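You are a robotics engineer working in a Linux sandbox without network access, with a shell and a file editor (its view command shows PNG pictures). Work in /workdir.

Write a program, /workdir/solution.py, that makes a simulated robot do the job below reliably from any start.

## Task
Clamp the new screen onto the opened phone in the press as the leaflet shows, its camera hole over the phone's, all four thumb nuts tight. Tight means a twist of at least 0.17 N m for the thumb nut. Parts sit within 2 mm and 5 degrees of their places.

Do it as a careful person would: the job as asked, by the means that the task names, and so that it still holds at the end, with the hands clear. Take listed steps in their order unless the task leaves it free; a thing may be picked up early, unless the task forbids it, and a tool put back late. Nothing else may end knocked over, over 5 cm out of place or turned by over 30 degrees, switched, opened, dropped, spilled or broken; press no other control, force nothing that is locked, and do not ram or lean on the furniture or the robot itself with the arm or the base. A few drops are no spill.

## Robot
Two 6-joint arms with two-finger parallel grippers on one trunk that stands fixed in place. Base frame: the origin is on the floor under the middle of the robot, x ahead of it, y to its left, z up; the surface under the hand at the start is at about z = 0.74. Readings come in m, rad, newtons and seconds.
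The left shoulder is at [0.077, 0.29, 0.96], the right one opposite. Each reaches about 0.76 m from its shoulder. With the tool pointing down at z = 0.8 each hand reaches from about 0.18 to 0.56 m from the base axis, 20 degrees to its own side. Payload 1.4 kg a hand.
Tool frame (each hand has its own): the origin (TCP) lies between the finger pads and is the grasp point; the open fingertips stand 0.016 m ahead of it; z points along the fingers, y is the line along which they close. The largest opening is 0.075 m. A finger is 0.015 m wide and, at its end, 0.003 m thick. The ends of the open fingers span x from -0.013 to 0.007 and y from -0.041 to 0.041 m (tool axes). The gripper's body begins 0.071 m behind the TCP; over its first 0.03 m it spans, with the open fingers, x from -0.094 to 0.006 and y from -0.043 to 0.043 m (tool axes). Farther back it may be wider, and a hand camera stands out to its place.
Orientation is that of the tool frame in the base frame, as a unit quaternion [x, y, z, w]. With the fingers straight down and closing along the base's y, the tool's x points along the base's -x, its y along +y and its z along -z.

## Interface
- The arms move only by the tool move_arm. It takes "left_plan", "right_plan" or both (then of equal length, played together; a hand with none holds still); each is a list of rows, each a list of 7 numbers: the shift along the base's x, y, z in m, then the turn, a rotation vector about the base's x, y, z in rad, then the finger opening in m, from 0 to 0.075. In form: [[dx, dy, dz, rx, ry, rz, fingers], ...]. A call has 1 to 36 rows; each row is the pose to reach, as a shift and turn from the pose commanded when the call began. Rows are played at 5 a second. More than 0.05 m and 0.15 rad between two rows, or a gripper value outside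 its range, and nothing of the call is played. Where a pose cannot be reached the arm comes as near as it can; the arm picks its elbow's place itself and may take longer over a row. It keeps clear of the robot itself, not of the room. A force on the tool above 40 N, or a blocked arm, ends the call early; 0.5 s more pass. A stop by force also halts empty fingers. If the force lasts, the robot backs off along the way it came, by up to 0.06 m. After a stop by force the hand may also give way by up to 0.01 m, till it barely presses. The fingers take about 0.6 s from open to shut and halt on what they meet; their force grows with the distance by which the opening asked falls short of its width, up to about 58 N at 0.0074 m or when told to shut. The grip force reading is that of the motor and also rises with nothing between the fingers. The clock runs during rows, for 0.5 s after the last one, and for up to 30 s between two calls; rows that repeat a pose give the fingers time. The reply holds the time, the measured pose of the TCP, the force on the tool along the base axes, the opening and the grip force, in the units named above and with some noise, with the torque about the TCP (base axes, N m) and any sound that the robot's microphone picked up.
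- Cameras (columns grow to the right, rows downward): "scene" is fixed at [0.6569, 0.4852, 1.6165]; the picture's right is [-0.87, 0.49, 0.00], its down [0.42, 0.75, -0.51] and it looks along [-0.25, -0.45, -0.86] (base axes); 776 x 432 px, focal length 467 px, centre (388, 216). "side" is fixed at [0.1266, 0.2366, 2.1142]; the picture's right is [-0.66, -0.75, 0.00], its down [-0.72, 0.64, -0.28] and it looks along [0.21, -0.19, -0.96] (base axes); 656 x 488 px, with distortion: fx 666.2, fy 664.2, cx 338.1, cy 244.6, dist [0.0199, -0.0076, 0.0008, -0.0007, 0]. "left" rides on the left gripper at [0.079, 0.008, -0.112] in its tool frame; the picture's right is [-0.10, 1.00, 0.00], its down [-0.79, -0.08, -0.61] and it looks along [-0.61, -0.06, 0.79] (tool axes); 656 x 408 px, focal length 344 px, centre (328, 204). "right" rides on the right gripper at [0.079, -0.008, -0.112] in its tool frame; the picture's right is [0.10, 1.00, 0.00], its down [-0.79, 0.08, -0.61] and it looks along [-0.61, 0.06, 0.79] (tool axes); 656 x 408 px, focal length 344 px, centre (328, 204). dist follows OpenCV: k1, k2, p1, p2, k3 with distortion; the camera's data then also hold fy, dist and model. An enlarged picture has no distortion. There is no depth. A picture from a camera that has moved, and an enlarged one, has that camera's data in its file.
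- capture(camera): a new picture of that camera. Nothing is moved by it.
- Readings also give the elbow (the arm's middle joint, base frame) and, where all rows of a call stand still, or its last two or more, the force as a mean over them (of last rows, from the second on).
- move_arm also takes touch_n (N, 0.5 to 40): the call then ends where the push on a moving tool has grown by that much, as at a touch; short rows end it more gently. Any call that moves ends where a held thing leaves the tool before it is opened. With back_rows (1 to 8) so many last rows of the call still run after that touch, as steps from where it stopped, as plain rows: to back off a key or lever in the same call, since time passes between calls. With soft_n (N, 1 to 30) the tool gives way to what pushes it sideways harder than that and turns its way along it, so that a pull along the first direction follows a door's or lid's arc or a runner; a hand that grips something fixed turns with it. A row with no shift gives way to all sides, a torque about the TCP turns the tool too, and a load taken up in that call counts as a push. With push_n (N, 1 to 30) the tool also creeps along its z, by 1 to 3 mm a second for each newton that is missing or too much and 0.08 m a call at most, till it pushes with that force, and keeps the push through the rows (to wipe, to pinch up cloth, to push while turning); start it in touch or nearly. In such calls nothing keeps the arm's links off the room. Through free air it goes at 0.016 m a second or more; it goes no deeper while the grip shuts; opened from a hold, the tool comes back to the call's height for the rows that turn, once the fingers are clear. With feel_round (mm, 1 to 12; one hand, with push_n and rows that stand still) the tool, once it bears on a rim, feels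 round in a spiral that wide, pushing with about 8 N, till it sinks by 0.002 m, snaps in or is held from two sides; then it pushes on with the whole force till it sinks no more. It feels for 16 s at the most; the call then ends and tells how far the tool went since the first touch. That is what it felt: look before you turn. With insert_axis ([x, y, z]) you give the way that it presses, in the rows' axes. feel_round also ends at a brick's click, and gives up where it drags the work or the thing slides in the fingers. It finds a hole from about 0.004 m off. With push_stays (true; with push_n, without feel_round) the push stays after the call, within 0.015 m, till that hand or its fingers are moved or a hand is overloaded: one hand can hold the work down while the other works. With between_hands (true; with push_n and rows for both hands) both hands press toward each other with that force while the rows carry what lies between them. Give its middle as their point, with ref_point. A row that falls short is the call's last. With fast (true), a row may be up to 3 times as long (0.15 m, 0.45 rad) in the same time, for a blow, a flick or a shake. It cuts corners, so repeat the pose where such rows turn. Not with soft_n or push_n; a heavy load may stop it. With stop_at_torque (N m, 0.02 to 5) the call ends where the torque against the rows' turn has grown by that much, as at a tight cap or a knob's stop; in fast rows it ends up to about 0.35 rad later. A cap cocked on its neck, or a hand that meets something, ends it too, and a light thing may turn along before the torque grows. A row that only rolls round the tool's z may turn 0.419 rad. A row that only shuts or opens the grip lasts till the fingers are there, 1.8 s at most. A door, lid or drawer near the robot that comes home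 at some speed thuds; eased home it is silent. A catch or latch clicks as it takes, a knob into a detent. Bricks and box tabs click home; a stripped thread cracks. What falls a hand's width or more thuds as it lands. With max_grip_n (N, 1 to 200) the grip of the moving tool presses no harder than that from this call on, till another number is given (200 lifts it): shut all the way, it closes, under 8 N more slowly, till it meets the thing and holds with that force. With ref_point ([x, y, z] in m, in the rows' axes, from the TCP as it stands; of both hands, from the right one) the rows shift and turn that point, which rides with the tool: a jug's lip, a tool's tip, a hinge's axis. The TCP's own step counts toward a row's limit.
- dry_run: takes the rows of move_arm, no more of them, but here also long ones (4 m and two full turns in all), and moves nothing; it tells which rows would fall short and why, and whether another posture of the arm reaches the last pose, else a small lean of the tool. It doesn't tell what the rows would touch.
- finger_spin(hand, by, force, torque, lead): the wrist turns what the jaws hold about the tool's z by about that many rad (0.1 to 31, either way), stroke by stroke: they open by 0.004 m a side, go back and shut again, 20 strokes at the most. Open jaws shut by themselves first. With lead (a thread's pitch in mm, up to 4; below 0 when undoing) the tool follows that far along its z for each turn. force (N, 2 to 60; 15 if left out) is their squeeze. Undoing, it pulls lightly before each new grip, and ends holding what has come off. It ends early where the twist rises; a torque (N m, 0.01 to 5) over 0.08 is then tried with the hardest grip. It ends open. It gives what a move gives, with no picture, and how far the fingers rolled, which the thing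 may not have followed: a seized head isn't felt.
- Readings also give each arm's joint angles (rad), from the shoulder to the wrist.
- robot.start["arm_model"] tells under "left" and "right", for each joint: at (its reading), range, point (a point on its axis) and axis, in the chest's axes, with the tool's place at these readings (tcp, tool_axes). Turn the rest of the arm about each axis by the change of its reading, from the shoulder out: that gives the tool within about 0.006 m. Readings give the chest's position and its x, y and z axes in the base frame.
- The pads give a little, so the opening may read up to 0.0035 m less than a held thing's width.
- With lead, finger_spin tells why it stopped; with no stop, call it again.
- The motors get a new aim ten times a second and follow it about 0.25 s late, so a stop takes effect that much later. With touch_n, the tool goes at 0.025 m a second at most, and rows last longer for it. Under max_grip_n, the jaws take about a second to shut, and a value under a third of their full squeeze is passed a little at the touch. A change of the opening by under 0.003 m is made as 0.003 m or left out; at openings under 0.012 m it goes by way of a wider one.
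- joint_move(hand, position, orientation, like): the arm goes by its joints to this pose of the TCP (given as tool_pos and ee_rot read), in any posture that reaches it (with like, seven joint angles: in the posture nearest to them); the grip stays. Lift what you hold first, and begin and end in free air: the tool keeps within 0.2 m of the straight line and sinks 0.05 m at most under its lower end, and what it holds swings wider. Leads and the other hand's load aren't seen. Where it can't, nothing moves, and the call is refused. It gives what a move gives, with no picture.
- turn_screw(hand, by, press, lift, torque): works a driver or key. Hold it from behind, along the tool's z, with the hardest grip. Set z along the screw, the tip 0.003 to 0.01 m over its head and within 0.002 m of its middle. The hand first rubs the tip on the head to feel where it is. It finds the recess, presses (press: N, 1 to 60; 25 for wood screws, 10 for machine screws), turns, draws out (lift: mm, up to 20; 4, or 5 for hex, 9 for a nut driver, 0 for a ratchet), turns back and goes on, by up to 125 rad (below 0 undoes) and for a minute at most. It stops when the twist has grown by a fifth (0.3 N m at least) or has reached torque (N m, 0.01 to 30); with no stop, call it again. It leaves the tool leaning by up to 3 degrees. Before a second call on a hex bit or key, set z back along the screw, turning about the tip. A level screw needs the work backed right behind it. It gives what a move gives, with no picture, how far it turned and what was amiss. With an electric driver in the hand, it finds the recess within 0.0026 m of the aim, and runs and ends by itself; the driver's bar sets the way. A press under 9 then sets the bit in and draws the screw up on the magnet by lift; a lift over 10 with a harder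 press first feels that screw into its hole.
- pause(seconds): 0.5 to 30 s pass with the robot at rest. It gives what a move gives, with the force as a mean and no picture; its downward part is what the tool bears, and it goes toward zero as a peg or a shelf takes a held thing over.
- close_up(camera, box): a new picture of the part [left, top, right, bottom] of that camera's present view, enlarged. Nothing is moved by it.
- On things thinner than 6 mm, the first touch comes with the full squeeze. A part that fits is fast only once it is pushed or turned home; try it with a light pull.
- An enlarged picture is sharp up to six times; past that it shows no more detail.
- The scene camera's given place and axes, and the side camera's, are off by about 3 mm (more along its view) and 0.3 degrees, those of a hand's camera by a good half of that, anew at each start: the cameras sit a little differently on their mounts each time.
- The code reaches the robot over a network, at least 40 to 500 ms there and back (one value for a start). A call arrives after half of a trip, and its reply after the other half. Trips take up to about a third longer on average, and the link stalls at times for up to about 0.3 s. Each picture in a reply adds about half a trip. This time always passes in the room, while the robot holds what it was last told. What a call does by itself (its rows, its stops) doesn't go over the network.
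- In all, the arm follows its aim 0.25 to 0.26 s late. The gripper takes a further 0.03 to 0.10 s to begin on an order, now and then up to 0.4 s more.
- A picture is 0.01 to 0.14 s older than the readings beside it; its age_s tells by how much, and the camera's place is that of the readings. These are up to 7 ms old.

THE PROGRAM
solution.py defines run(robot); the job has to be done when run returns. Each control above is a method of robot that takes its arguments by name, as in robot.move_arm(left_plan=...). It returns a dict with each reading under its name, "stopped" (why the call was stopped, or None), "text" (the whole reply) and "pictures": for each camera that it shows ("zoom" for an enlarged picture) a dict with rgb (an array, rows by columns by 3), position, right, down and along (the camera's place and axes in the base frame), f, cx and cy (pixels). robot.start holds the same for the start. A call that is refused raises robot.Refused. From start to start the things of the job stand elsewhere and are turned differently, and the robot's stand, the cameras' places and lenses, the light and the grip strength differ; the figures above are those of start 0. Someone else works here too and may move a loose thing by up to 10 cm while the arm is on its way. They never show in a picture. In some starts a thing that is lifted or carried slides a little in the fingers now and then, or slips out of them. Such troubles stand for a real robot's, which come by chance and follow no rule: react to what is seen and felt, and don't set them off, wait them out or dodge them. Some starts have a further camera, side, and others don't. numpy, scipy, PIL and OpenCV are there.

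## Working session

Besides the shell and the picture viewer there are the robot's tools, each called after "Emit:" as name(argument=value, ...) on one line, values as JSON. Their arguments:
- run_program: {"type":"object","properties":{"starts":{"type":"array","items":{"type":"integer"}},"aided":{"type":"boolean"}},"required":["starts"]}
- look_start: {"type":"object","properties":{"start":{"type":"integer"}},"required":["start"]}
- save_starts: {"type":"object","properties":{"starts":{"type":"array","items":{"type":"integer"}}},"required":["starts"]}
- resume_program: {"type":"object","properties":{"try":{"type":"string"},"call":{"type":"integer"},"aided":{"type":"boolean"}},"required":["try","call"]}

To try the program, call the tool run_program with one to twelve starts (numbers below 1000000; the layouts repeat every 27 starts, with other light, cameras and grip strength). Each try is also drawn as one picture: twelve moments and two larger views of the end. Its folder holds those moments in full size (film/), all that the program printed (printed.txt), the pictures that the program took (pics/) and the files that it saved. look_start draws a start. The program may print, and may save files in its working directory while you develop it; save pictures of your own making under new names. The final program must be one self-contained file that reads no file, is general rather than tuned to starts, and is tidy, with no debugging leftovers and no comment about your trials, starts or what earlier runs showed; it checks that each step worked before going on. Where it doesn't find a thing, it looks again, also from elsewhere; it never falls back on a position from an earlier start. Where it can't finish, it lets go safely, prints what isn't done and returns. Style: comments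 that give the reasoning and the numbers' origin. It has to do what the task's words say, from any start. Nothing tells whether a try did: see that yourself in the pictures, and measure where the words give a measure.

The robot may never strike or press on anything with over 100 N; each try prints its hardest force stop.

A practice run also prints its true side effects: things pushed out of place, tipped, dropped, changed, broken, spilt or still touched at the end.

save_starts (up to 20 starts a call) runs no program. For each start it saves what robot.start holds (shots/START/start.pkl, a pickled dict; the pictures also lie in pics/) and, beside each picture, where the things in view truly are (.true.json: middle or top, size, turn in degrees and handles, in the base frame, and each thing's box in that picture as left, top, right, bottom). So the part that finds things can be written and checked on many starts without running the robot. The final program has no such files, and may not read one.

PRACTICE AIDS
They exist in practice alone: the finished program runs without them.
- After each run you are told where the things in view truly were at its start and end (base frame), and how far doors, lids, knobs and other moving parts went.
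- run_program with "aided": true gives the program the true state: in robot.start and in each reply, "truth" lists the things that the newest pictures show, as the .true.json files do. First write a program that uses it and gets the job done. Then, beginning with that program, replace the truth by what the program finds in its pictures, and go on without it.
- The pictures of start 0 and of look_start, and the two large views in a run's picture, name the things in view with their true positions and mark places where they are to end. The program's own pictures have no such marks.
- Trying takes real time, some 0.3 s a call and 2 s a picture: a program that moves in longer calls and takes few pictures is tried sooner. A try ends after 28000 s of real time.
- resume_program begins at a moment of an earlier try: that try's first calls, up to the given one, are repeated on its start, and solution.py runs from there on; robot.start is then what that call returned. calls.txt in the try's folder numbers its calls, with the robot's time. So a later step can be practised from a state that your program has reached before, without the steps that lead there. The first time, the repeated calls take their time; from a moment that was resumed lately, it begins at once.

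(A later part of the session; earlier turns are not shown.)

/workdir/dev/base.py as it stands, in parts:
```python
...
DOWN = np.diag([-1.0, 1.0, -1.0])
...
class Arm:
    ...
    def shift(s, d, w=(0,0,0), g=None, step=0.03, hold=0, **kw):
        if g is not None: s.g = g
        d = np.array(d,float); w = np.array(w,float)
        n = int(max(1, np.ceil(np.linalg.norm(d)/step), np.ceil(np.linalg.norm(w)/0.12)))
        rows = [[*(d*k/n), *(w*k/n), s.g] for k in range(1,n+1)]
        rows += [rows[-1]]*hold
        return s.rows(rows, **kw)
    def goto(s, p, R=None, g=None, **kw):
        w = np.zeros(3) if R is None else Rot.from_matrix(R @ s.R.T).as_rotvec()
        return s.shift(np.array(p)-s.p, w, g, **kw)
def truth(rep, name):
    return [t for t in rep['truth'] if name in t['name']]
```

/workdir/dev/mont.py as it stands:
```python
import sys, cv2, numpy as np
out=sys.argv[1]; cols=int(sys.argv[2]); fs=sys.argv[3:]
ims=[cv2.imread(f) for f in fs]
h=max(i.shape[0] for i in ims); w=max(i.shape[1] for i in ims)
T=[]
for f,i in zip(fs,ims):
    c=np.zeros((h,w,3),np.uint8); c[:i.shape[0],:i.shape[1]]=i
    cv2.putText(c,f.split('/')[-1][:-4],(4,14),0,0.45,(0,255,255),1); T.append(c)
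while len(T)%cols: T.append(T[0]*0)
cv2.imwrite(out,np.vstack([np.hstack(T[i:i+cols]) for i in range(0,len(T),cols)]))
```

Emit:
run_program(starts=[0], aided=true)

```text
start 0: the program ran to its end; ended at 45 s after 41 calls; force stops 0; side effects: none; picture: runs/005_start0/film.png
truly, at the start (base frame, m): red press pad middle [0.515, -0.192, 0.748], turned -95.0 degrees; gold opened phone middle [0.535, 0.25, 0.748], turned -84.0 degrees; white-rimmed screen middle [0.53, 0.26, 0.754], turned -175.0 degrees; clear press plate middle [0.525, -0.085, 0.762], turned -95.0 degrees; thumb nut middle [0.426, -0.033, 0.751], turned -95.0 degrees; thumb nut middle [0.421, -0.085, 0.751], turned -95.0 degrees; thumb nut middle [0.416, -0.137, 0.751], turned -95.0 degrees; thumb nut middle [0.411, -0.188, 0.751], turned -95.0 degrees; screen press bed middle [0.51, 0.09, 0.769], turned -90.0 degrees; blue parts tray middle [0.53, 0.296, 0.745], turned -84.0 degrees; blue parts tray middle [0.497, -0.118, 0.745], turned -95.0 degrees
truly, at the end (base frame, m): red press pad middle [0.515, -0.192, 0.748], turned -95.0 degrees; gold opened phone middle [0.535, 0.25, 0.748], turned -84.0 degrees; white-rimmed screen middle [0.53, 0.26, 0.754], turned -175.0 degrees; clear press plate middle [0.525, -0.085, 0.762], turned -95.0 degrees; thumb nut middle [0.426, -0.033, 0.751], turned -95.0 degrees; thumb nut middle [0.421, -0.085, 0.751], turned -95.0 degrees; thumb nut middle [0.416, -0.137, 0.751], turned -95.0 degrees; thumb nut middle [0.411, -0.188, 0.751], turned -95.0 degrees; screen press bed middle [0.51, 0.09, 0.769], turned -90.0 degrees; blue parts tray middle [0.497, -0.118, 0.745], turned -95.0 degrees; blue parts tray middle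 [0.53, 0.296, 0.745], turned -84.0 degrees; screen press leaflet middle [0.777, 0.136, 0.873], turned -94.0 degrees
0.2 -0.4  0.1] [ 0.2 -0.7  0.1] [0.511, 0.747, 0.0, 1.459, 0.948, 1.571, 0.506]
step [ 0.  0. -1.] moved [ 0.   0.2 -0.2] [-1.   0.3  0.9] [0.511, 0.747, 0.0, 1.459, 0.948, 1.571, 0.506]
step [ 0.  0. -1.] moved [ 0.1  0.1 -0.4] [-0.1 -0.1 -0.5] [0.511, 0.747, 0.0, 1.459, 0.948, 1.571, 0.506]
time_s: 32.3
left_tool_pos: [0.3956, 0.0871, 0.7567]
left_ee_rot: [0.002, 1.0, -0.002, 0.003]
left_ft_force: [-0.6, -0.6, 0.4]
left_ft_torque: [0.02, 0.01, 0.01]
left_gripper_width: 0.0
left_grip_force: 45.1
left_joint angles: [0.511, 0.862, 0.0, 1.513, 0.759, 1.571, 0.508]
left_elbow: [0.252, 0.1919, 1.1318]
right_tool_pos: [0.2618, -0.4628, 1.0017]
right_ee_rot: [0.001, 1.0, -0.008, 0.001]
right_ft_force: [-0.5, 0.4, 0.2]
right_ft_torque: [0.0, 0.02, -0.02]
right_gripper_width: 0.0751
right_grip_force: 0.0
right_joint angles: [-0.578, 0.079, 0.0, 1.658, 1.395, 1.583, -0.576]
right_elbow: [0.094, -0.322, 1.2231]
left joints allow a turn about the tool's z of: [2.618, -1.571]
chest position: [0.0001, 0.0001, 0.9598]
chest axes: [[1.0, 0.0, 0.0], [0.0, 1.0, 0.0], [0.0, 0.0, 1.0]]
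stopped in row 19 (left hand): the force on the tool changed by as much as was asked; the commanded pose now lies on the row's line, as far along as the tool got
[0.3953 0.0871 0.7569] [ 0.7 -1.5  0.9]
[0.406  0.0852 0.7627] [-1.3  1.2 -0.1] None
[0.4157 0.0845 0.7624] [-2.3  0.8  0.3] None
[0.4165 0.085  0.763 ] [-2.1  0.5  0.2] None
[0.4177 0.0857 0.7633] [-5.4 -0.6  1.4] None
[0.4183 0.0855 0.7639] [-5.7  0.1  0.5] None
[0.4193 0.0856 0.7644] [-8.4  0.1  0.6] None
[{'name': 'screen press bed', 'centre': [0.51, 0.09, 0.769], 'size': [0.132, 0.166, 0.058], 'yaw': -90.0, 'tilt': 0, 'foot_top_z': [0.74, 0.798]}]
time_s: 43.1
left_tool_pos: [0.4193, 0.0856, 0.7644]
left_ee_rot: [0.006, 0.998, 0.008, -0.062]
left_ft_force: [-8.4, 0.1, 0.6]
left_ft_torque: [0.02, 0.01, 0.0]
left_gripper_width: 0.0
left_grip_force: 44.6
left_joint angles: [0.475, 1.058, 0.0, 1.129, 1.073, 1.529, 0.461]
left_elbow: [0.282, 0.1861, 1.0899]
right_tool_pos: [0.2619, -0.4628, 1.0017]
right_ee_rot: [0.001, 1.0, -0.008, 0.001]
right_ft_force: [-0.7, -0.4, -0.1]
right_ft_torque: [-0.02, 0.01, 0.02]
right_gripper_width: 0.0751
right_grip_force: 0.1
right_joint angles: [-0.578, 0.079, 0.0, 1.658, 1.395, 1.583, -0.576]
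right_elbow: [0.094, -0.322, 1.2231]
left joints allow a turn about the tool's z of: [2.618, -1.571]
chest position: [0.0, 0.0001, 0.9598]
chest axes: [[1.0, 0.0, 0.0001], [0.0, 1.0, 0.0], [-0.0001, 0.0, 1.0]]
```

```bash
cd /workdir; cat $(ls -d runs/* | tail -1)/printed.txt | grep -v '^right\|^chest'
```

```text
L err mm [-4.2  0.1  4.1] rot deg [0.2292 0.1146 0.    ] F [-0.9  1.3  0.5] T [-0.01 -0.05  0.07] t 1.9 None
L err mm [ 0.4  0.6 -0.4] rot deg [-0.2292 -0.1146  0.2292] F [-1.6  0.6  0.1] T [0.03 0.02 0.04] t 2.9 None
L err mm [ 1.5  0.  -0.7] rot deg [-0.1146 -0.2292  0.1146] F [-1.8 -0.3  0.4] T [ 0.02  0.01 -0.02] t 3.8 None
L err mm [ 2.2 -0.8 -0.1] rot deg [-0.1146 -0.1146  0.    ] F [-0.7  0.7 -0.4] T [-0.03 -0.02  0.01] t 4.8 None
step [1. 0. 0.] moved [ 0.  -0.1 -0.1] [-1.7  0.5  0.1] [0.51, 0.737, 0.0, 1.463, 0.941, 1.571, 0.51]
step [1. 0. 0.] moved [ 0.9  0.  -0.5] [-0.9  0.9  0.2] [0.51, 0.74, 0.0, 1.459, 0.941, 1.571, 0.51]
step [1. 0. 0.] moved [ 1.3 -0.7  0.2] [-0.9  1.6  0.1] [0.51, 0.744, 0.0, 1.45, 0.944, 1.571, 0.51]
step [1. 0. 0.] moved [ 1.2 -0.6 -0.5] [-0.5  0.9 -0.3] [0.51, 0.749, 0.0, 1.443, 0.946, 1.571, 0.51]
step [-1.  0.  0.] moved [ 0.1 -0.1  0. ] [-0.8  0.6 -0.9] [0.51, 0.749, 0.0, 1.443, 0.944, 1.571, 0.51]
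step [-1.  0.  0.] moved [0. 0. 0.] [ 0.1  0.7 -0.2] [0.51, 0.749, 0.0, 1.443, 0.944, 1.571, 0.51]
step [-1.  0.  0.] moved [0.  0.  0.1] [ 0.2 -0.3 -0.5] [0.51, 0.749, 0.0, 1.443, 0.944, 1.571, 0.51]
step [-1.  0.  0.] moved [-1.7  0.2 -0.7] [ 0.3 -0.4  0.4] [0.511, 0.749, 0.0, 1.449, 0.944, 1.571, 0.51]
step [0. 1. 0.] moved [-1.3  1.7 -1. ] [ 0.4 -0.8 -0.1] [0.51, 0.749, 0.0, 1.454, 0.944, 1.571, 0.508]
step [0. 1. 0.] moved [-0.1  0.1 -0.1] [-0.2 -0.2 -0.4] [0.51, 0.749, 0.0, 1.454, 0.944, 1.571, 0.508]
step [0. 1. 0.] moved [-1.4  1.4 -1.3] [ 1.4 -0.7 -0.2] [0.508, 0.747, 0.0, 1.461, 0.942, 1.571, 0.506]
step [0. 1. 0.] moved [ 0.   0.1 -0.1] [1.1 0.2 0. ] [0.508, 0.747, 0.0, 1.461, 0.942, 1.571, 0.506]
step [ 0. -1.  0.] moved [0. 0. 0.] [ 0.6 -0.9  0.1] [0.508, 0.747, 0.0, 1.461, 0.942, 1.571, 0.506]
step [ 0. -1.  0.] moved [-0.2 -0.1  0. ] [0.5 1.2 0. ] [0.508, 0.749, 0.0, 1.461, 0.944, 1.571, 0.506]
step [ 0. -1.  0.] moved [-0.3 -0.4  0.1] [ 0.3  0.2 -0.7] [0.51, 0.747, 0.0, 1.461, 0.944, 1.571, 0.506]
step [ 0. -1.  0.] moved [-0.1 -0.4 -0.2] [-0.2  0.9 -0.2] [0.511, 0.749, 0.0, 1.461, 0.944, 1.571, 0.506]
step [0. 0. 1.] moved [0.1 0.  0. ] [-0.2  0.1 -0.4] [0.511, 0.749, 0.0, 1.461, 0.944, 1.571, 0.506]
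step [0. 0. 1.] moved [-0.1  0.1  0.2] [-0.6  0.6  0.3] [0.51, 0.747, 0.0, 1.461, 0.946, 1.571, 0.506]
step [0. 0. 1.] moved [-0.3  0.   0.1] [-0.6 -0.2 -0.6] [0.511, 0.747, 0.0, 1.461, 0.946, 1.571, 0.506]
step [0. 0. 1.] moved [-0.6  0.   0.8] [-0.1  0.6 -0.3] [0.511, 0.747, 0.0, 1.461, 0.949, 1.571, 0.506]
step [ 0.  0. -1.] moved [ 0.2 -0.1  0. ] [ 0.4  0.2 -1.2] [0.511, 0.747, 0.0, 1.459, 0.949, 1.571, 0.506]
step [ 0.  0. -1.] moved [ 0.2 -0.4  0.1] [ 0.2 -0.7  0.1] [0.511, 0.747, 0.0, 1.459, 0.948, 1.571, 0.506]
step [ 0.  0. -1.] moved [ 0.   0.2 -0.2] [-1.   0.3  0.9] [0.511, 0.747, 0.0, 1.459, 0.948, 1.571, 0.506]
step [ 0.  0. -1.] moved [ 0.1  0.1 -0.4] [-0.1 -0.1 -0.5] [0.511, 0.747, 0.0, 1.459, 0.948, 1.571, 0.506]
time_s: 32.3
left_tool_pos: [0.3956, 0.0871, 0.7567]
left_ee_rot: [0.002, 1.0, -0.002, 0.003]
left_ft_force: [-0.6, -0.6, 0.4]
left_ft_torque: [0.02, 0.01, 0.01]
left_gripper_width: 0.0
left_grip_force: 45.1
left_joint angles: [0.511, 0.862, 0.0, 1.513, 0.759, 1.571, 0.508]
left_elbow: [0.252, 0.1919, 1.1318]
left joints allow a turn about the tool's z of: [2.618, -1.571]
stopped in row 19 (left hand): the force on the tool changed by as much as was asked; the commanded pose now lies on the row's line, as far along as the tool got
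[0.3953 0.0871 0.7569] [ 0.7 -1.5  0.9]
[0.406  0.0852 0.7627] [-1.3  1.2 -0.1] None
[0.4157 0.0845 0.7624] [-2.3  0.8  0.3] None
[0.4165 0.085  0.763 ] [-2.1  0.5  0.2] None
[0.4177 0.0857 0.7633] [-5.4 -0.6  1.4] None
[0.4183 0.0855 0.7639] [-5.7  0.1  0.5] None
[0.4193 0.0856 0.7644] [-8.4  0.1  0.6] None
[{'name': 'screen press bed', 'centre': [0.51, 0.09, 0.769], 'size': [0.132, 0.166, 0.058], 'yaw': -90.0, 'tilt': 0, 'foot_top_z': [0.74, 0.798]}]
time_s: 43.1
left_tool_pos: [0.4193, 0.0856, 0.7644]
left_ee_rot: [0.006, 0.998, 0.008, -0.062]
left_ft_force: [-8.4, 0.1, 0.6]
left_ft_torque: [0.02, 0.01, 0.0]
left_gripper_width: 0.0
left_grip_force: 44.6
left_joint angles: [0.475, 1.058, 0.0, 1.129, 1.073, 1.529, 0.461]
left_elbow: [0.282, 0.1861, 1.0899]
left joints allow a turn about the tool's z of: [2.618, -1.571]
```

```bash
cd /workdir; cat dev/base.py > solution.py; cat >> solution.py <<'EOF'
def run(robot):
    L = Arm(robot,'left'); Rr = Arm(robot,'right')
    R = Rot.from_rotvec([0,-np.radians(35),0]).as_matrix()@DOWN
    tgt = np.array([0.39,0.09,0.84])
    for i in range(2):
        L.goto(tgt, R, g=0.0)
    r=L.shift([0,0,-0.10],step=0.004,touch_n=5); print(L.p,L.f,r['stopped'])
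    robot.capture(camera='left'); robot.close_up(camera='scene',box=[300,170,440,300])
    for k in range(12):
        r=L.shift([0.01,0,0],step=0.003); print(L.p,L.f,r['stopped'],np.degrees(Rot.from_matrix(L.R@R.T).as_rotvec()))
        if r['stopped'] or L.f[0]<-22: break
    r=robot.close_up(camera='scene',box=[300,170,440,300]); print(truth(r,'bed'))
    L.shift([-0.08,0,0.06])
EOF
```

```text
(no output)
```

Emit:
run_program(starts=[0], aided=true)

```text
start 0: the program ran to its end; ended at 29 s after 19 calls; force stops 0; side effects: none; picture: runs/006_start0/film.png
truly, at the start (base frame, m): red press pad middle [0.515, -0.192, 0.748], turned -95.0 degrees; gold opened phone middle [0.535, 0.25, 0.748], turned -84.0 degrees; white-rimmed screen middle [0.53, 0.26, 0.754], turned -175.0 degrees; clear press plate middle [0.525, -0.085, 0.762], turned -95.0 degrees; thumb nut middle [0.426, -0.033, 0.751], turned -95.0 degrees; thumb nut middle [0.421, -0.085, 0.751], turned -95.0 degrees; thumb nut middle [0.416, -0.137, 0.751], turned -95.0 degrees; thumb nut middle [0.411, -0.188, 0.751], turned -95.0 degrees; screen press bed middle [0.51, 0.09, 0.769], turned -90.0 degrees; blue parts tray middle [0.53, 0.296, 0.745], turned -84.0 degrees; blue parts tray middle [0.497, -0.118, 0.745], turned -95.0 degrees
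truly, at the end (base frame, m): red press pad middle [0.515, -0.192, 0.748], turned -95.0 degrees; gold opened phone middle [0.535, 0.25, 0.748], turned -84.0 degrees; white-rimmed screen middle [0.53, 0.26, 0.754], turned -175.0 degrees; clear press plate middle [0.525, -0.085, 0.762], turned -95.0 degrees; thumb nut middle [0.426, -0.033, 0.751], turned -95.0 degrees; thumb nut middle [0.421, -0.085, 0.751], turned -95.0 degrees; thumb nut middle [0.416, -0.137, 0.751], turned -95.0 degrees; thumb nut middle [0.411, -0.188, 0.751], turned -95.0 degrees; screen press bed middle [0.51, 0.09, 0.769], turned -90.0 degrees; blue parts tray middle [0.497, -0.118, 0.745], turned -95.0 degrees; blue parts tray middle [0.53, 0.296, 0.745], turned -84.0 degrees; screen press leaflet middle [0.777, 0.136, 0.873], turned -94.0 degrees
[0.3911 0.0873 0.7562] [ 0.6  0.3 -0.1] stopped in row 23 (left hand): the force on the tool changed by as much as was asked; the commanded pose now lies on the row's line, as far along as the tool got
[0.3998 0.0886 0.7579] [-1.1  1.1  0.5] None [-0.5748 -0.7468  0.2992]
[0.4113 0.0862 0.7578] [-0.7  0.9  0.4] None [-0.6845 -0.8911  0.265 ]
[0.4134 0.0872 0.7563] [-2.5  0.6  1.5] None [-0.3683  0.5586 -0.3565]
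[0.4143 0.0848 0.7561] [-5.6  0.1  6. ] None [-0.2019  2.2273 -1.2657]
[0.415  0.0827 0.7562] [-8.1  0.9  7.6] None [-0.1448  4.1475 -2.2085]
[0.4158 0.0822 0.7562] [-11.9   1.4  11.3] None [ 0.062   6.1477 -2.8663]
[0.4166 0.0804 0.7562] [-14.    0.3  12.9] None [ 0.0157  7.9258 -3.482 ]
[0.4174 0.0805 0.7568] [-16.4   0.3  14.5] None [ 0.2977 10.0378 -3.9965]
[0.4177 0.0808 0.7571] [-17.5   1.   17.1] None [ 0.5453 12.1493 -4.4011]
[0.4182 0.0809 0.7575] [-19.8   1.5  19.6] None [ 0.7934 14.1255 -4.8084]
[0.4189 0.0811 0.7579] [-21.2   1.1  20.7] None [ 1.042  16.2145 -5.2164]
[0.4196 0.0814 0.7582] [-21.3   0.1  21.3] None [ 1.2574 18.2868 -5.5197]
[{'name': 'screen press bed', 'centre': [0.51, 0.09, 0.769], 'size': [0.132, 0.166, 0.058], 'yaw': -90.0, 'tilt': 0, 'foot_top_z': [0.74, 0.798]}]
```

```bash
cd /workdir; R=$(ls -d runs/* | tail -1); python3 dev/mont.py dev/m.png 2 $(ls $R/pics/*.png | grep -v 000_)
```

```text
(no output)
```

View /workdir/dev/m.png

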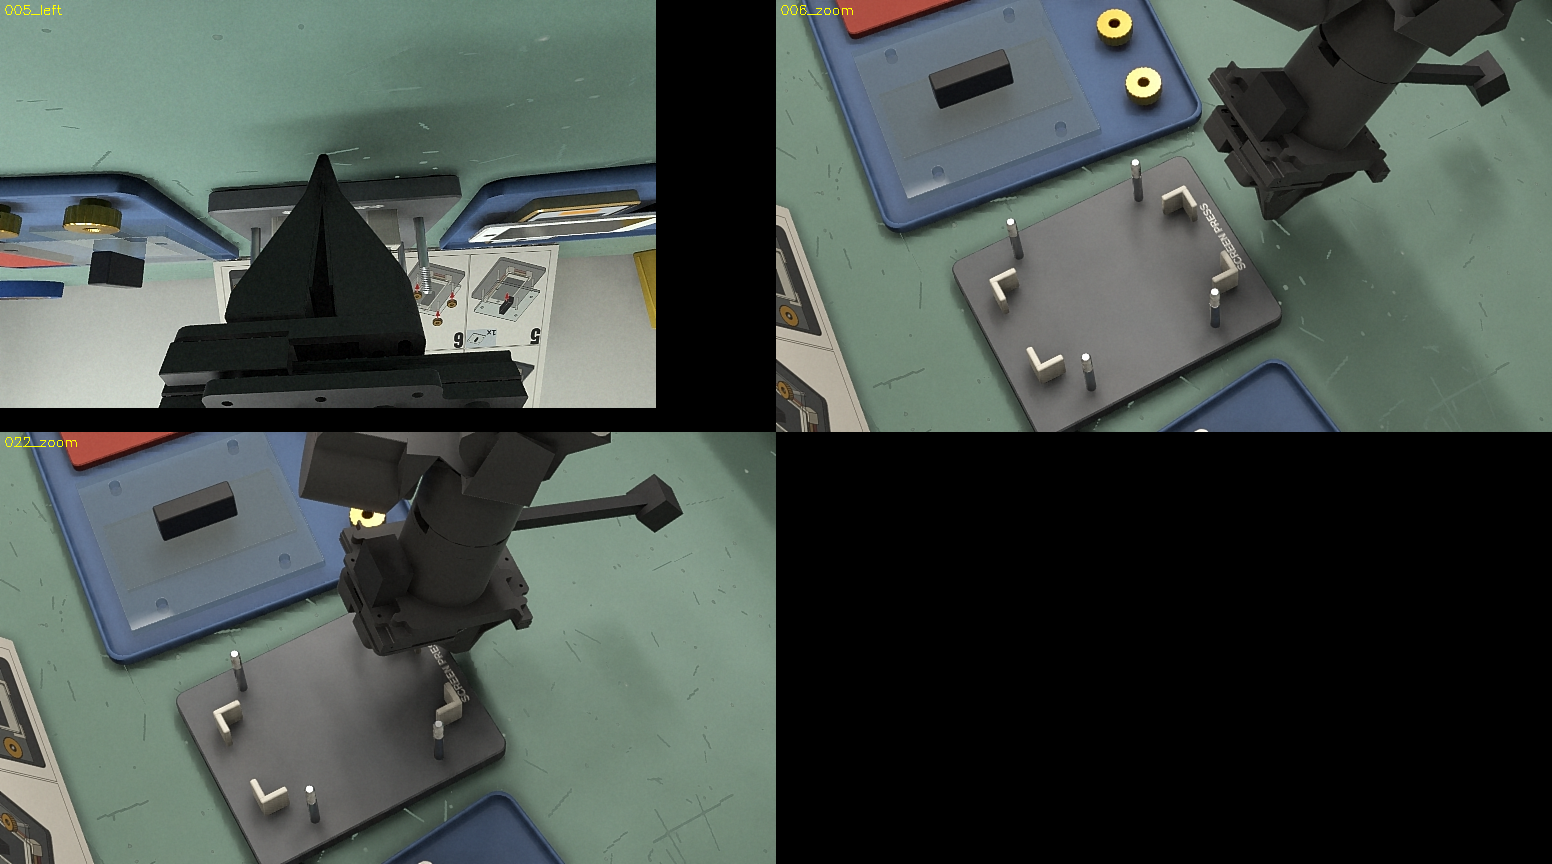

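```bash
cd /workdir; cat > dev/tri.py <<'EOF'
import json, numpy as np
from scipy.optimize import least_squares
from scipy.spatial.transform import Rotation as Rot
np.set_printoptions(precision=1, suppress=True, linewidth=200)
def cam(f):
    c=json.load(open(f)); return c
def ray(c,u,v):
    d=np.array(c['along'])+np.array(c['right'])*(u-c['cx'])/c['f']+np.array(c['down'])*(v-c['cy'])/c['f']; return np.array(c['position']),d
def onz(c,u,v,z):
    o,d=ray(c,u,v); return o+d*(z-o[2])/d[2]
A=cam('runs/002_start0/pics/009_zoom.json'); B=cam('runs/004_start0/pics/060_zoom.json')
for n,c,pts,z in [('studtop',A,[(232,115),(394,38),(497,206),(329,291)],0.798),('studtop',B,[(342,77),(457,205),(292,344),(176,213)],0.798),
  ('foot',A,[(242,160),(397,86),(497,250),(336,333)],0.750),('foot',A,[(242,160),(397,86),(497,250),(336,333)],0.748),
  ('guide',A,[(207,193),(458,70),(527,178),(271,309)],0.772),('guide',B,[(287,80),(468,274),(361,375),(179,177)],0.772),
  ('guideends',A,[(238,178),(222,220),(431,83),(473,96),(255,281),(299,291)],0.772)]:
    P=np.array([onz(c,u,v,z) for u,v in pts]); print(n,z,((P-[.51,.09,0])*1000)[:,:2].tolist().__repr__()[:0], ((P-[.51,.09,0])*1000)[:,:2].ravel(), 'mean',((P-[.51,.09,0])*1000).mean(0))
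C=cam('runs/004_start0/pics/061_zoom.json')
Rp=Rot.from_euler('z',-5,degrees=True).as_matrix()
for n,pts,z in [('holes',[(1002,1071),(1113,1213),(932,1341),(822,1196)],0.756),('corners',[(995,1020),(1166,1238),(942,1394),(771,1170)],0.756),('platen',[(938,1078),(1093,1280),(998,1347),(843,1145)],0.748),('handle',[(944,1133),(1012,1222),(989,1238),(920,1150)],0.78)]:
    P=np.array([onz(C,u-656,v-978,z) for u,v in pts]); Q=(P-[.525,-.085,0])@Rp*1000; print(n,(Q-Q.mean(0))[:,:2].ravel(),Q.mean(0))
D=cam('runs/002_start0/pics/010_zoom.json')
Rp=Rot.from_euler('z',-85,degrees=True).as_matrix()
for n,pts,z in [('black',[(289,145),(371,95),(473,239),(387,296),(323,110)],0.756)]:
    P=np.array([onz(D,u,v,z) for u,v in pts]); Q=(P-[.53,.26,0])@Rp*1000; print(n,(Q-Q[:4].mean(0))[:,:2].ravel(),Q[:4].mean(0))
Rp=Rot.from_euler('z',6,degrees=True).as_matrix()
for n,pts,z in [('block',[(527,225),(587,306),(343,358)],0.751)]:
    P=np.array([onz(D,u,v,z) for u,v in pts]); Q=(P-[.53,.296,0])@Rp*1000; print(n,(Q)[:,:2].ravel())
EOF
python3 dev/tri.py
```

```text
studtop 0.798  [ 44.6 -51.7 -39.4 -52.1 -39.6  47.9  44.5  48.3] mean [  2.5  -1.9 798. ]
studtop 0.798  [ 39.  -48.3 -44.4 -47.9 -44.4  51.8  39.3  52. ] mean [ -2.6   1.9 798. ]
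foot 0.75  [ 44.8 -53.3 -39.1 -53.3 -39.6  47.5  45.   48.1] mean [  2.8  -2.7 750. ]
foot 0.748  [ 44.6 -54.3 -39.5 -54.3 -40.   46.7  44.7  47.3] mean [  2.5  -3.6 748. ]
guide 0.772  [ 68.9 -34.2 -64.  -35.5 -64.7  31.   67.9  32.5] mean [  2.   -1.6 772. ]
guide 0.772  [ 63.7 -31.5 -66.7 -33.5 -70.4  35.4  60.5  37.8] mean [ -3.2   2.1 772. ]
guideends 0.772  [ 53.  -34.3  68.6 -18.3 -49.3 -35.5 -63.5 -19.5  68.4  16.6  53.1  30.7] mean [ 21.7 -10.  772. ]
holes [ 42.3 -50.5 -42.  -49.6 -42.2  50.4  41.9  49.6] [ -2.7   2.5 756. ]
corners [ 64.2 -62.3 -65.4 -60.8 -64.5  61.9  65.6  61.2] [ -2.8   2.  756. ]
platen [ 59.8 -27.5 -59.5 -25.6 -59.4  27.   59.1  26.1] [ -3.    2.8 748. ]
handle [ 25.7  -6.8 -25.6  -6.  -25.6   6.5  25.5   6.4] [ -2.8   2.7 780. ]
black [ 47.2  25.4  45.9 -25.6 -47.  -26.1 -46.1  26.3  53.2   0.1] [  1.4   2.1 756. ]
block [-55.1  19.4 -54.9  69.1  59.9  19.5]
```

```bash
cd /workdir; cat > dev/base.py <<'EOF'
import numpy as np, cv2, pickle, time
from scipy.spatial.transform import Rotation as Rot
np.set_printoptions(precision=4, suppress=True, linewidth=200)
DOWN = np.diag([-1.0, 1.0, -1.0])
def rv(v): return Rot.from_rotvec(v).as_matrix()
def Rz(a): return rv([0,0,a])
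def Ry(a): return rv([0,a,0])
def Rx(a): return rv([a,0,0])
def logR(R): return Rot.from_matrix(R).as_rotvec()
def tool(yaw, tilt): return Rz(yaw)@Ry(-tilt)@DOWN
UP, FORE, BEND, WR = 0.264, np.hypot(.245,.06), np.arctan2(.06,.245), 0.074
HAND = np.array([0.044,0,0.1663])
def ik(p, R, side):
    W = p - R@HAND - [0.06, 0.3*side, 0.96]
    q1 = np.arctan2(W[1], W[0]); M = Rz(-q1)@R@DOWN
    pitch, q5, q6 = Rot.from_matrix(M).as_euler('YXZ')
    r = np.hypot(W[0],W[1]) - 0.02 + WR*np.sin(pitch); h = W[2] + WR*np.cos(pitch)
    c = (r*r+h*h-UP**2-FORE**2)/(2*UP*FORE)
    e = np.arccos(np.clip(c,-1,1))
    q2 = np.arctan2(r,h) - np.arctan2(FORE*np.sin(e), UP+FORE*np.cos(e))
    q3 = e + BEND
    return np.array([q1,q2,q3,pitch+np.pi-q2-q3,q5,q6])
def fk(q, side):
    q1,q2,q3,q4,q5,q6 = q; pitch = q2+q3+q4-np.pi
    r = 0.02+UP*np.sin(q2)+FORE*np.sin(q2+q3-BEND)-WR*np.sin(pitch); h = UP*np.cos(q2)+FORE*np.cos(q2+q3-BEND)-WR*np.cos(pitch)
    R = Rz(q1)@Ry(pitch)@Rx(q5)@Rz(q6)@DOWN
    return Rz(q1)@[r,0,h]+[0.06,0.3*side,0.96]+R@HAND, R
class Arm:
    def __init__(s, robot, hand):
        s.r, s.h = robot, hand; s.side = 1 if hand=='left' else -1
        s.take(robot.start); s.g = 0.075; s.cp, s.cR = s.p.copy(), s.R.copy()
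    def take(s, rep):
        s.rep = rep
        s.p = np.array(rep[s.h+'_tool_pos']); s.R = Rot.from_quat(rep[s.h+'_ee_rot']).as_matrix()
        s.f = np.array(rep[s.h+'_ft_force']); s.t = np.array(rep[s.h+'_ft_torque']); s.w = rep[s.h+'_gripper_width']
        s.q = ik(s.p,s.R,s.side)
        return rep
    def play(s, poses, **kw):
        rows=[[*(p-s.cp), *logR(R@s.cR.T), g] for p,R,g in poses]
        rep = s.take(s.r.move_arm(**{s.h+'_plan': [list(map(float,r)) for r in rows]}, **kw))
        s.cp, s.cR, s.g = poses[-1]
        if rep['stopped']: s.cp, s.cR = s.p.copy(), s.R.copy()
        return rep
    def goto(s, p, R=None, g=None, step=0.03, hold=0, **kw):
        R = s.cR if R is None else R; g = s.g if g is None else g
        d = np.array(p)-s.cp; w = logR(R@s.cR.T)
        n = int(max(1, np.ceil(np.linalg.norm(d)/step), np.ceil(np.linalg.norm(w)/0.12)))
        P=[(s.cp+d*k/n, rv(w*k/n)@s.cR, g) for k in range(1,n+1)]
        return s.play(P+[P[-1]]*hold, **kw)
    def shift(s, d, **kw): return s.goto(s.cp+d, **kw)
def truth(rep, name):
    return [t for t in rep['truth'] if name in t['name']]
EOF
cat dev/base.py > solution.py; cat >> solution.py <<'EOF'
def run(robot):
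    L = Arm(robot,'left'); Rr = Arm(robot,'right')
    rng=np.random.default_rng(0); log=[]
    Rr.goto([0.28,-0.33,0.95],DOWN)
    for A,poses in [(L,[((0.50,0.09,0.83),0,14),((0.50,0.06,0.83),0,30),((0.45,0.09,0.87),0,5),((0.5,0.09,0.83),-30,20),((0.5,0.09,0.83),30,25)]),(Rr,[((0.49,0.08,0.83),0,42),((0.46,0.04,0.85),35,25),((0.42,0.05,0.86),0,25)])]:
        for p,yaw,tilt in poses:
            p=np.array(p); R=tool(np.radians(yaw),np.radians(tilt)); q0=ik(p,R,A.side); print(A.h,p,yaw,tilt,q0)
            A.goto(p,R,hold=2)
            for k in range(8):
                qc=q0+(rng.choice([-1,1],6)*rng.uniform(0.008,0.016,6) if k else 0)
                if k: A.goto(*fk(qc,A.side))
                q1=A.q.copy()
                if k%4==1: A.take(robot.pause(seconds=2))
                pic=robot.capture(camera=A.h)['pictures'][A.h]
                log.append((A.h,qc,A.q.copy(),A.p.copy(),A.R.copy(),pic))
                print('  cmd',(qc-q0)*1000//1,'lag',((qc-A.q)*1000).round(1),'creep',((A.q-q1)*1000).round(1), 'reach' in A.rep['text'])
        A.goto([0.28,0.33*A.side,0.95],DOWN)
    pickle.dump(log,open('log.pkl','wb'))
EOF
```

```text
(no output)
```

Emit:
run_program(starts=[0])

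```text
start 0: the program ran to its end; ended at 148 s after 147 calls; force stops 0; side effects: none; picture: runs/007_start0/film.png
truly, at the start (base frame, m): red press pad middle [0.515, -0.192, 0.748], turned -95.0 degrees; gold opened phone middle [0.535, 0.25, 0.748], turned -84.0 degrees; white-rimmed screen middle [0.53, 0.26, 0.754], turned -175.0 degrees; clear press plate middle [0.525, -0.085, 0.762], turned -95.0 degrees; thumb nut middle [0.426, -0.033, 0.751], turned -95.0 degrees; thumb nut middle [0.421, -0.085, 0.751], turned -95.0 degrees; thumb nut middle [0.416, -0.137, 0.751], turned -95.0 degrees; thumb nut middle [0.411, -0.188, 0.751], turned -95.0 degrees; screen press bed middle [0.51, 0.09, 0.769], turned -90.0 degrees; blue parts tray middle [0.53, 0.296, 0.745], turned -84.0 degrees; blue parts tray middle [0.497, -0.118, 0.745], turned -95.0 degrees
truly, at the end (base frame, m): red press pad middle [0.515, -0.192, 0.748], turned -95.0 degrees; gold opened phone middle [0.535, 0.25, 0.748], turned -84.0 degrees; white-rimmed screen middle [0.53, 0.26, 0.754], turned -175.0 degrees; clear press plate middle [0.525, -0.085, 0.762], turned -95.0 degrees; thumb nut middle [0.426, -0.033, 0.751], turned -95.0 degrees; thumb nut middle [0.421, -0.085, 0.751], turned -95.0 degrees; thumb nut middle [0.416, -0.137, 0.751], turned -95.0 degrees; thumb nut middle [0.411, -0.188, 0.751], turned -95.0 degrees; blue parts tray middle [0.53, 0.296, 0.745], turned -84.0 degrees; blue parts tray middle [0.497, -0.118, 0.745], turned -95.0 degrees; screen press bed middle [0.51, 0.09, 0.769], turned -90.0 degrees
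. 0. 0.] False
  cmd [ 14. -13.   9. -13.   8.  13.] lag [ 8.3 -7.8 16.6 -2.9  0.8  3.1] creep [0. 0. 0. 0. 0. 0.] False
  cmd [-9.  9. 12. 11. 15. 15.] lag [-8.9 13.8  5.3 -0.6  7.8  5.3] creep [0. 0. 0. 0. 0. 0.] False
  cmd [-10. -11. -14.  15.  10.   9.] lag [-2.4 -5.   6.8 -9.2  0.2 -2.6] creep [-0.5  0.6 -0.4 -4.5 -1.2 -0.1] False
  cmd [ 10.   8.  -9.  12.   9. -16.] lag [  7.7  12.2  12.9 -11.4   1.3  -2.6] creep [0. 0. 0. 0. 0. 0.] False
  cmd [  9. -14.  13. -14.  -9. -11.] lag [  8.9  -8.8   6.   -9.1 -13.3   1.4] creep [0. 0. 0. 0. 0. 0.] False
right [0.46 0.04 0.85] 35 25 [ 0.7102  0.8386  1.1721  0.6965 -0.0419 -0.0901]
  cmd [0. 0. 0. 0. 0. 0.] lag [ -5.9 -11.9 -10.7   5.5   9.3   8.5] creep [0. 0. 0. 0. 0. 0.] False
  cmd [  9.  15.   9. -15.  14. -12.] lag [ 1.7  2.  -0.6 -5.4  6.2 -0.9] creep [ 0.7  1.2 -3.2  2.8 -2.1 -0.2] False
  cmd [-15. -15.  13.  15. -15.   9.] lag [ -5.7 -21.   -2.9   8.9  -6.2   2.3] creep [0. 0. 0. 0. 0. 0.] False
  cmd [ 11.   9.  15.  -9.   8. -11.] lag [  9.7   2.1  -0.2 -10.8   3.1  -6.6] creep [0. 0. 0. 0. 0. 0.] False
  cmd [  9.  12.  15. -14. -16.  12.] lag [ 4.   5.6 -0.4 -2.5 -4.8  9.2] creep [0. 0. 0. 0. 0. 0.] False
  cmd [ 15.  13. -11.  12. -10.  14.] lag [  8.    5.6 -12.9   5.1  -3.9   5.2] creep [-0.3 -0.9  0.7 -0.9  2.   0.5] False
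  cmd [-14. -15.  -9.  12.  11.  12.] lag [ -6.5 -17.4  -8.5   3.7   2.5   2.1] creep [0. 0. 0. 0. 0. 0.] False
  cmd [ 12.  11. -11.   9.  13.  13.] lag [ 8.8  6.8 -9.3  6.1  6.8  3.4] creep [0. 0. 0. 0. 0. 0.] False
right [0.42 0.05 0.86] 0 25 [ 0.8154  0.8023  1.1828  0.8471 -0.3127 -0.7662]
  cmd [0. 0. 0. 0. 0. 0.] lag [  5.3 -18.7  -4.6   1.3 -12.   -8.2] creep [0. 0. 0. 0. 0. 0.] False
  cmd [-13. -15. -12.  11. -11.   9.] lag [ -1.1 -22.   -9.    7.6  -8.7  -2.8] creep [-0.  -2.1  2.6 -3.4  0.1  0.5] False
  cmd [-11.  12.  12.  15. -12.   9.] lag [-0.3  4.3  3.1  4.2 -9.7 -0.9] creep [0. 0. 0. 0. 0. 0.] False
  cmd [  9.  13.  14.  12. -10.  -9.] lag [ 5.7  1.7 11.1 -7.6 -5.5 -4. ] creep [0. 0. 0. 0. 0. 0.] False
  cmd [  8.  12. -10.   8.  14. -15.] lag [  4.8   4.2 -18.9   1.8   4.2  -7.5] creep [0. 0. 0. 0. 0. 0.] False
  cmd [ 10. -13. -13. -11. -14. -14.] lag [  5.4 -19.1 -10.6  -6.2  -5.5  -3. ] creep [-0.4 -0.3 -1.   0.1  1.2 -1.7] False
  cmd [ 12.  10. -11. -13. -13.  12.] lag [ 5.8  3.8 -2.8 -7.6 -4.7  5.3] creep [0. 0. 0. 0. 0. 0.] False
  cmd [ 11. -15.  -9.  15.  15.  10.] lag [  4.5 -17.6  -5.3  11.1   3.    1.1] creep [0. 0. 0. 0. 0. 0.] False
```

```bash
cd /workdir; R=$(ls -d runs/* | tail -1); cat $R/printed.txt | cut -c1-150 | sed 's/creep \[0. 0. 0. 0. 0. 0.\]//'; ls $R
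```

```text
left [0.5  0.09 0.83] 0 14 [-0.4431  0.8974  1.115   0.9077  0.1039  0.4316]
  cmd [0. 0. 0. 0. 0. 0.] lag [  4.7  13.3  -4.   -5.8   7.  -13.3]  False
  cmd [  8.  14.  15. -13. -14. -13.] lag [  5.2  15.8  -0.6  -3.5  -1.9 -11. ] creep [ 0.9  1.2  5.1 -4.5 -1.  -0.7] False
  cmd [ 14.   8. -14.   9.  14. -13.] lag [  3.6   9.6 -19.   12.3   6.9  -4.3]  False
  cmd [ -9. -14. -14. -13. -12. -16.] lag [ -7.4 -11.6  -9.6   4.7  -5.4  -7. ]  False
  cmd [ 13.  11. -10.  13.  12.  10.] lag [ 6.7 12.  -6.3 10.7  7.8  5.7]  False
  cmd [-11. -13.  10.  12. -11.  11.] lag [ -3.3 -12.7  -0.6   6.1  -1.9   3.8] creep [-2.7  2.5 -4.6  3.1 -2.5 -1.1] False
  cmd [ -9.  14. -15. -10.  15.   8.] lag [ -0.2  14.8 -20.2   3.6   7.    1.3]  False
  cmd [ 14. -10.   8. -12.   9.  -9.] lag [ 9.1 -7.8 -4.1  4.8  1.6 -4.3]  False
left [0.5  0.06 0.83] 0 30 [-0.546   0.7279  1.468   0.4873  0.2627  0.4844]
  cmd [0. 0. 0. 0. 0. 0.] lag [ -3.8 -18.7   9.7  -9.8   9.6   7.3]  False
  cmd [ 9. 15. 10. -9. 13. 15.] lag [ 2.2 -4.3  8.9 -8.7  7.8 10.6] creep [ 0.1 -0.5  0.9 -0.4 -0.  -0.1] False
  cmd [-12. -13. -16.  15. -12. -15.] lag [ -7.7 -20.3  -9.9   0.4  -2.9  -5.5]  False
  cmd [-12. -14. -14.  15.  -9.  13.] lag [ -7.3 -17.1  -8.4   1.5  -0.1   8.2]  False
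  cmd [ 14.  15.  15.   9.  15. -16.] lag [ 4.3 12.7  1.1  3.   6.4 -9.8]  False
  cmd [-15.  15. -11. -13. -12. -16.] lag [ -5.1  12.3 -16.5   1.9  -3.6  -9.4] creep [-1.4 -0.3  1.6 -2.7  1.5  0.8] False
  cmd [  8. -14.   8.  14. -13.  15.] lag [  9.2 -14.    1.4   1.6  -3.8   5.7]  False
  cmd [-11. -12. -16.  12.  10. -10.] lag [ -5.5 -13.7  -1.5  -4.2   9.1  -9.4]  False
left [0.45 0.09 0.87] 0 5 [-0.4643  0.8169  1.103   1.1436  0.039   0.4628]
  cmd [0. 0. 0. 0. 0. 0.] lag [  5.7  17.4 -15.2   8.8  -6.4  -9.2]  False
  cmd [-11.  12. -13. -15. -13. -11.] lag [  0.2  12.6  -2.3  -9.7  -7.1 -10.8] creep [ 0.6  2.4 -3.8  3.1 -1.  -0.5] False
  cmd [-16. -11. -13.  12.  14.   9.] lag [-4.7 -8.  -4.  11.6  6.7  6.8]  False
  cmd [ 14. -12. -15.   8.  10.  -9.] lag [ 2.6 -9.7 -1.5 -1.2  2.1 -8.2]  False
  cmd [-16.   9.  14.  -9.  11.  11.] lag [-7.2 12.6 -5.8  2.7  2.1  3.3]  False
  cmd [-11. -11. -15.  15.  12.  10.] lag [ -1.7  -7.1 -17.6   7.8   1.4   4.2] creep [ 0.2 -2.2  2.5 -3.  -1.  -2.2] False
  cmd [ 15.  14.  13. -16. -16. -14.] lag [ 3.  16.8 -1.3  0.2 -0.6 -6.5]  False
  cmd [ 13.  13.   9. -12.  15. -13.] lag [ 0.4 14.1 -7.2  1.6  6.7 -7.3]  False
left [0.5  0.09 0.83] -30 20 [-0.4427  0.7836  1.3339  0.676  -0.0276 -0.076 ]
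  cmd [0. 0. 0. 0. 0. 0.] lag [  6.5 -17.1   6.  -10.5 -10.9  -9.5]  False
  cmd [ 12.   8.  15. -13.   8.  14.] lag [  3.9  -9.7  11.3 -11.4  -0.5   4.3] creep [ 0.1  0.1 -1.   0.9 -0.  -0.1] False
  cmd [  9.  13.   9.  12.  12. -16.] lag [ 3.  -4.1  2.7 10.5  3.9 -6.1]  False
  cmd [-10. -12.   8. -14.   8.  11.] lag [ -1.3 -19.7   3.3  -6.9  -0.4   6.5]  False
  cmd [ 14.  15. -10.  -9.   8.  14.] lag [  4.8   5.4 -12.4  -1.8   3.8   6.3]  False
  cmd [ 13.  10.  13. -12. -13. -15.] lag [ 3.1  0.9  9.2 -5.7 -9.1 -4.6] creep [ 0.1  0.4  1.4  0.1 -0.4 -0. ] False
  cmd [-15. -12. -16.   9. -16. -15.] lag [ -6.4 -18.8 -16.5   9.2  -5.7  -5.1]  False
  cmd [ 13. -16.   8.  14. -12.  10.] lag [  5.  -17.3   8.    0.7  -0.8   8.3]  False
left [0.5  0.09 0.83] 30 25 [-0.4985  0.8108  1.284   0.8082  0.3689  0.9774]
  cmd [0. 0. 0. 0. 0. 0.] lag [-3.3 12.7 -6.   7.2  4.9 10.6]  False
  cmd [ 11.  15.  -9.  13. -15. -15.] lag [  2.6  14.1 -12.7  13.1  -3.3  -1.6] creep [ 0.3  0.3 -0.1 -0.3 -0.1 -0.3] False
  cmd [ 10. -12.  12.   8.  11.  -9.] lag [  0.8 -10.8  -1.4   7.6   8.8   3.5]  False
  cmd [-14.  14. -16.  14. -12. -16.] lag [ -5.4  15.3 -16.6   7.8  -3.7  -3.1]  False
  cmd [ 15.  11. -15.  13.  10.  14.] lag [ 8.6 10.3 -8.8  1.5  5.6  4.5]  False
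  cmd [  8.  11.  11. -12. -13.  -9.] lag [ 3.8 10.9 -1.2 -2.3 -9.1 -6.1] creep [ 2.1  0.9  2.7  0.2 -1.6 -1.2] False
  cmd [-16.  12.  -9.  13. -13.  14.] lag [ -3.5  12.5 -16.7   7.9  -7.7   6. ]  False
  cmd [ 10.   9. -12.  14.  11.  12.] lag [  9.2   6.6 -15.1   6.7   3.3   3.5]  False
right [0.49 0.08 0.83] 0 42 [ 0.8245  0.9556  1.121   0.5163 -0.5135 -0.6769]
  cmd [0. 0. 0. 0. 0. 0.] lag [  7.2  18.4 -13.4   7.7 -15.5  -3.9]  False
  cmd [  9. -15. -13.  11. -16.  -9.] lag [  8.2   3.    0.   -2.4 -12.9  -8.4] creep [ 0.1  0.6 -0.3 -0.2 -0.1 -0.1] False
  cmd [-14.  10. -11. -16.   9. -13.] lag [-8.3 15.7  0.3 -2.8  8.5 -7.7]  False
  cmd [ 14. -13.   9. -13.   8.  13.] lag [ 8.3 -7.8 16.6 -2.9  0.8  3.1]  False
  cmd [-9.  9. 12. 11. 15. 15.] lag [-8.9 13.8  5.3 -0.6  7.8  5.3]  False
  cmd [-10. -11. -14.  15.  10.   9.] lag [-2.4 -5.   6.8 -9.2  0.2 -2.6] creep [-0.5  0.6 -0.4 -4.5 -1.2 -0.1] False
  cmd [ 10.   8.  -9.  12.   9. -16.] lag [  7.7  12.2  12.9 -11.4   1.3  -2.6]  False
  cmd [  9. -14.  13. -14.  -9. -11.] lag [  8.9  -8.8   6.   -9.1 -13.3   1.4]  False
right [0.46 0.04 0.85] 35 25 [ 0.7102  0.8386  1.1721  0.6965 -0.0419 -0.0901]
  cmd [0. 0. 0. 0. 0. 0.] lag [ -5.9 -11.9 -10.7   5.5   9.3   8.5]  False
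  cmd [  9.  15.   9. -15.  14. -12.] lag [ 1.7  2.  -0.6 -5.4  6.2 -0.9] creep [ 0.7  1.2 -3.2  2.8 -2.1 -0.2] False
  cmd [-15. -15.  13.  15. -15.   9.] lag [ -5.7 -21.   -2.9   8.9  -6.2   2.3]  False
  cmd [ 11.   9.  15.  -9.   8. -11.] lag [  9.7   2.1  -0.2 -10.8   3.1  -6.6]  False
  cmd [  9.  12.  15. -14. -16.  12.] lag [ 4.   5.6 -0.4 -2.5 -4.8  9.2]  False
  cmd [ 15.  13. -11.  12. -10.  14.] lag [  8.    5.6 -12.9   5.1  -3.9   5.2] creep [-0.3 -0.9  0.7 -0.9  2.   0.5] False
  cmd [-14. -15.  -9.  12.  11.  12.] lag [ -6.5 -17.4  -8.5   3.7   2.5   2.1]  False
  cmd [ 12.  11. -11.   9.  13.  13.] lag [ 8.8  6.8 -9.3  6.1  6.8  3.4]  False
right [0.42 0.05 0.86] 0 25 [ 0.8154  0.8023  1.1828  0.8471 -0.3127 -0.7662]
  cmd [0. 0. 0. 0. 0. 0.] lag [  5.3 -18.7  -4.6   1.3 -12.   -8.2]  False
  cmd [-13. -15. -12.  11. -11.   9.] lag [ -1.1 -22.   -9.    7.6  -8.7  -2.8] creep [-0.  -2.1  2.6 -3.4  0.1  0.5] False
  cmd [-11.  12.  12.  15. -12.   9.] lag [-0.3  4.3  3.1  4.2 -9.7 -0.9]  False
  cmd [  9.  13.  14.  12. -10.  -9.] lag [ 5.7  1.7 11.1 -7.6 -5.5 -4. ]  False
  cmd [  8.  12. -10.   8.  14. -15.] lag [  4.8   4.2 -18.9   1.8   4.2  -7.5]  False
  cmd [ 10. -13. -13. -11. -14. -14.] lag [  5.4 -19.1 -10.6  -6.2  -5.5  -3. ] creep [-0.4 -0.3 -1.   0.1  1.2 -1.7] False
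  cmd [ 12.  10. -11. -13. -13.  12.] lag [ 5.8  3.8 -2.8 -7.6 -4.7  5.3]  False
  cmd [ 11. -15.  -9.  15.  15.  10.] lag [  4.5 -17.6  -5.3  11.1   3.    1.1]  False
calls.txt
film
film.png
log.pkl
pics
printed.txt
solution.py
```

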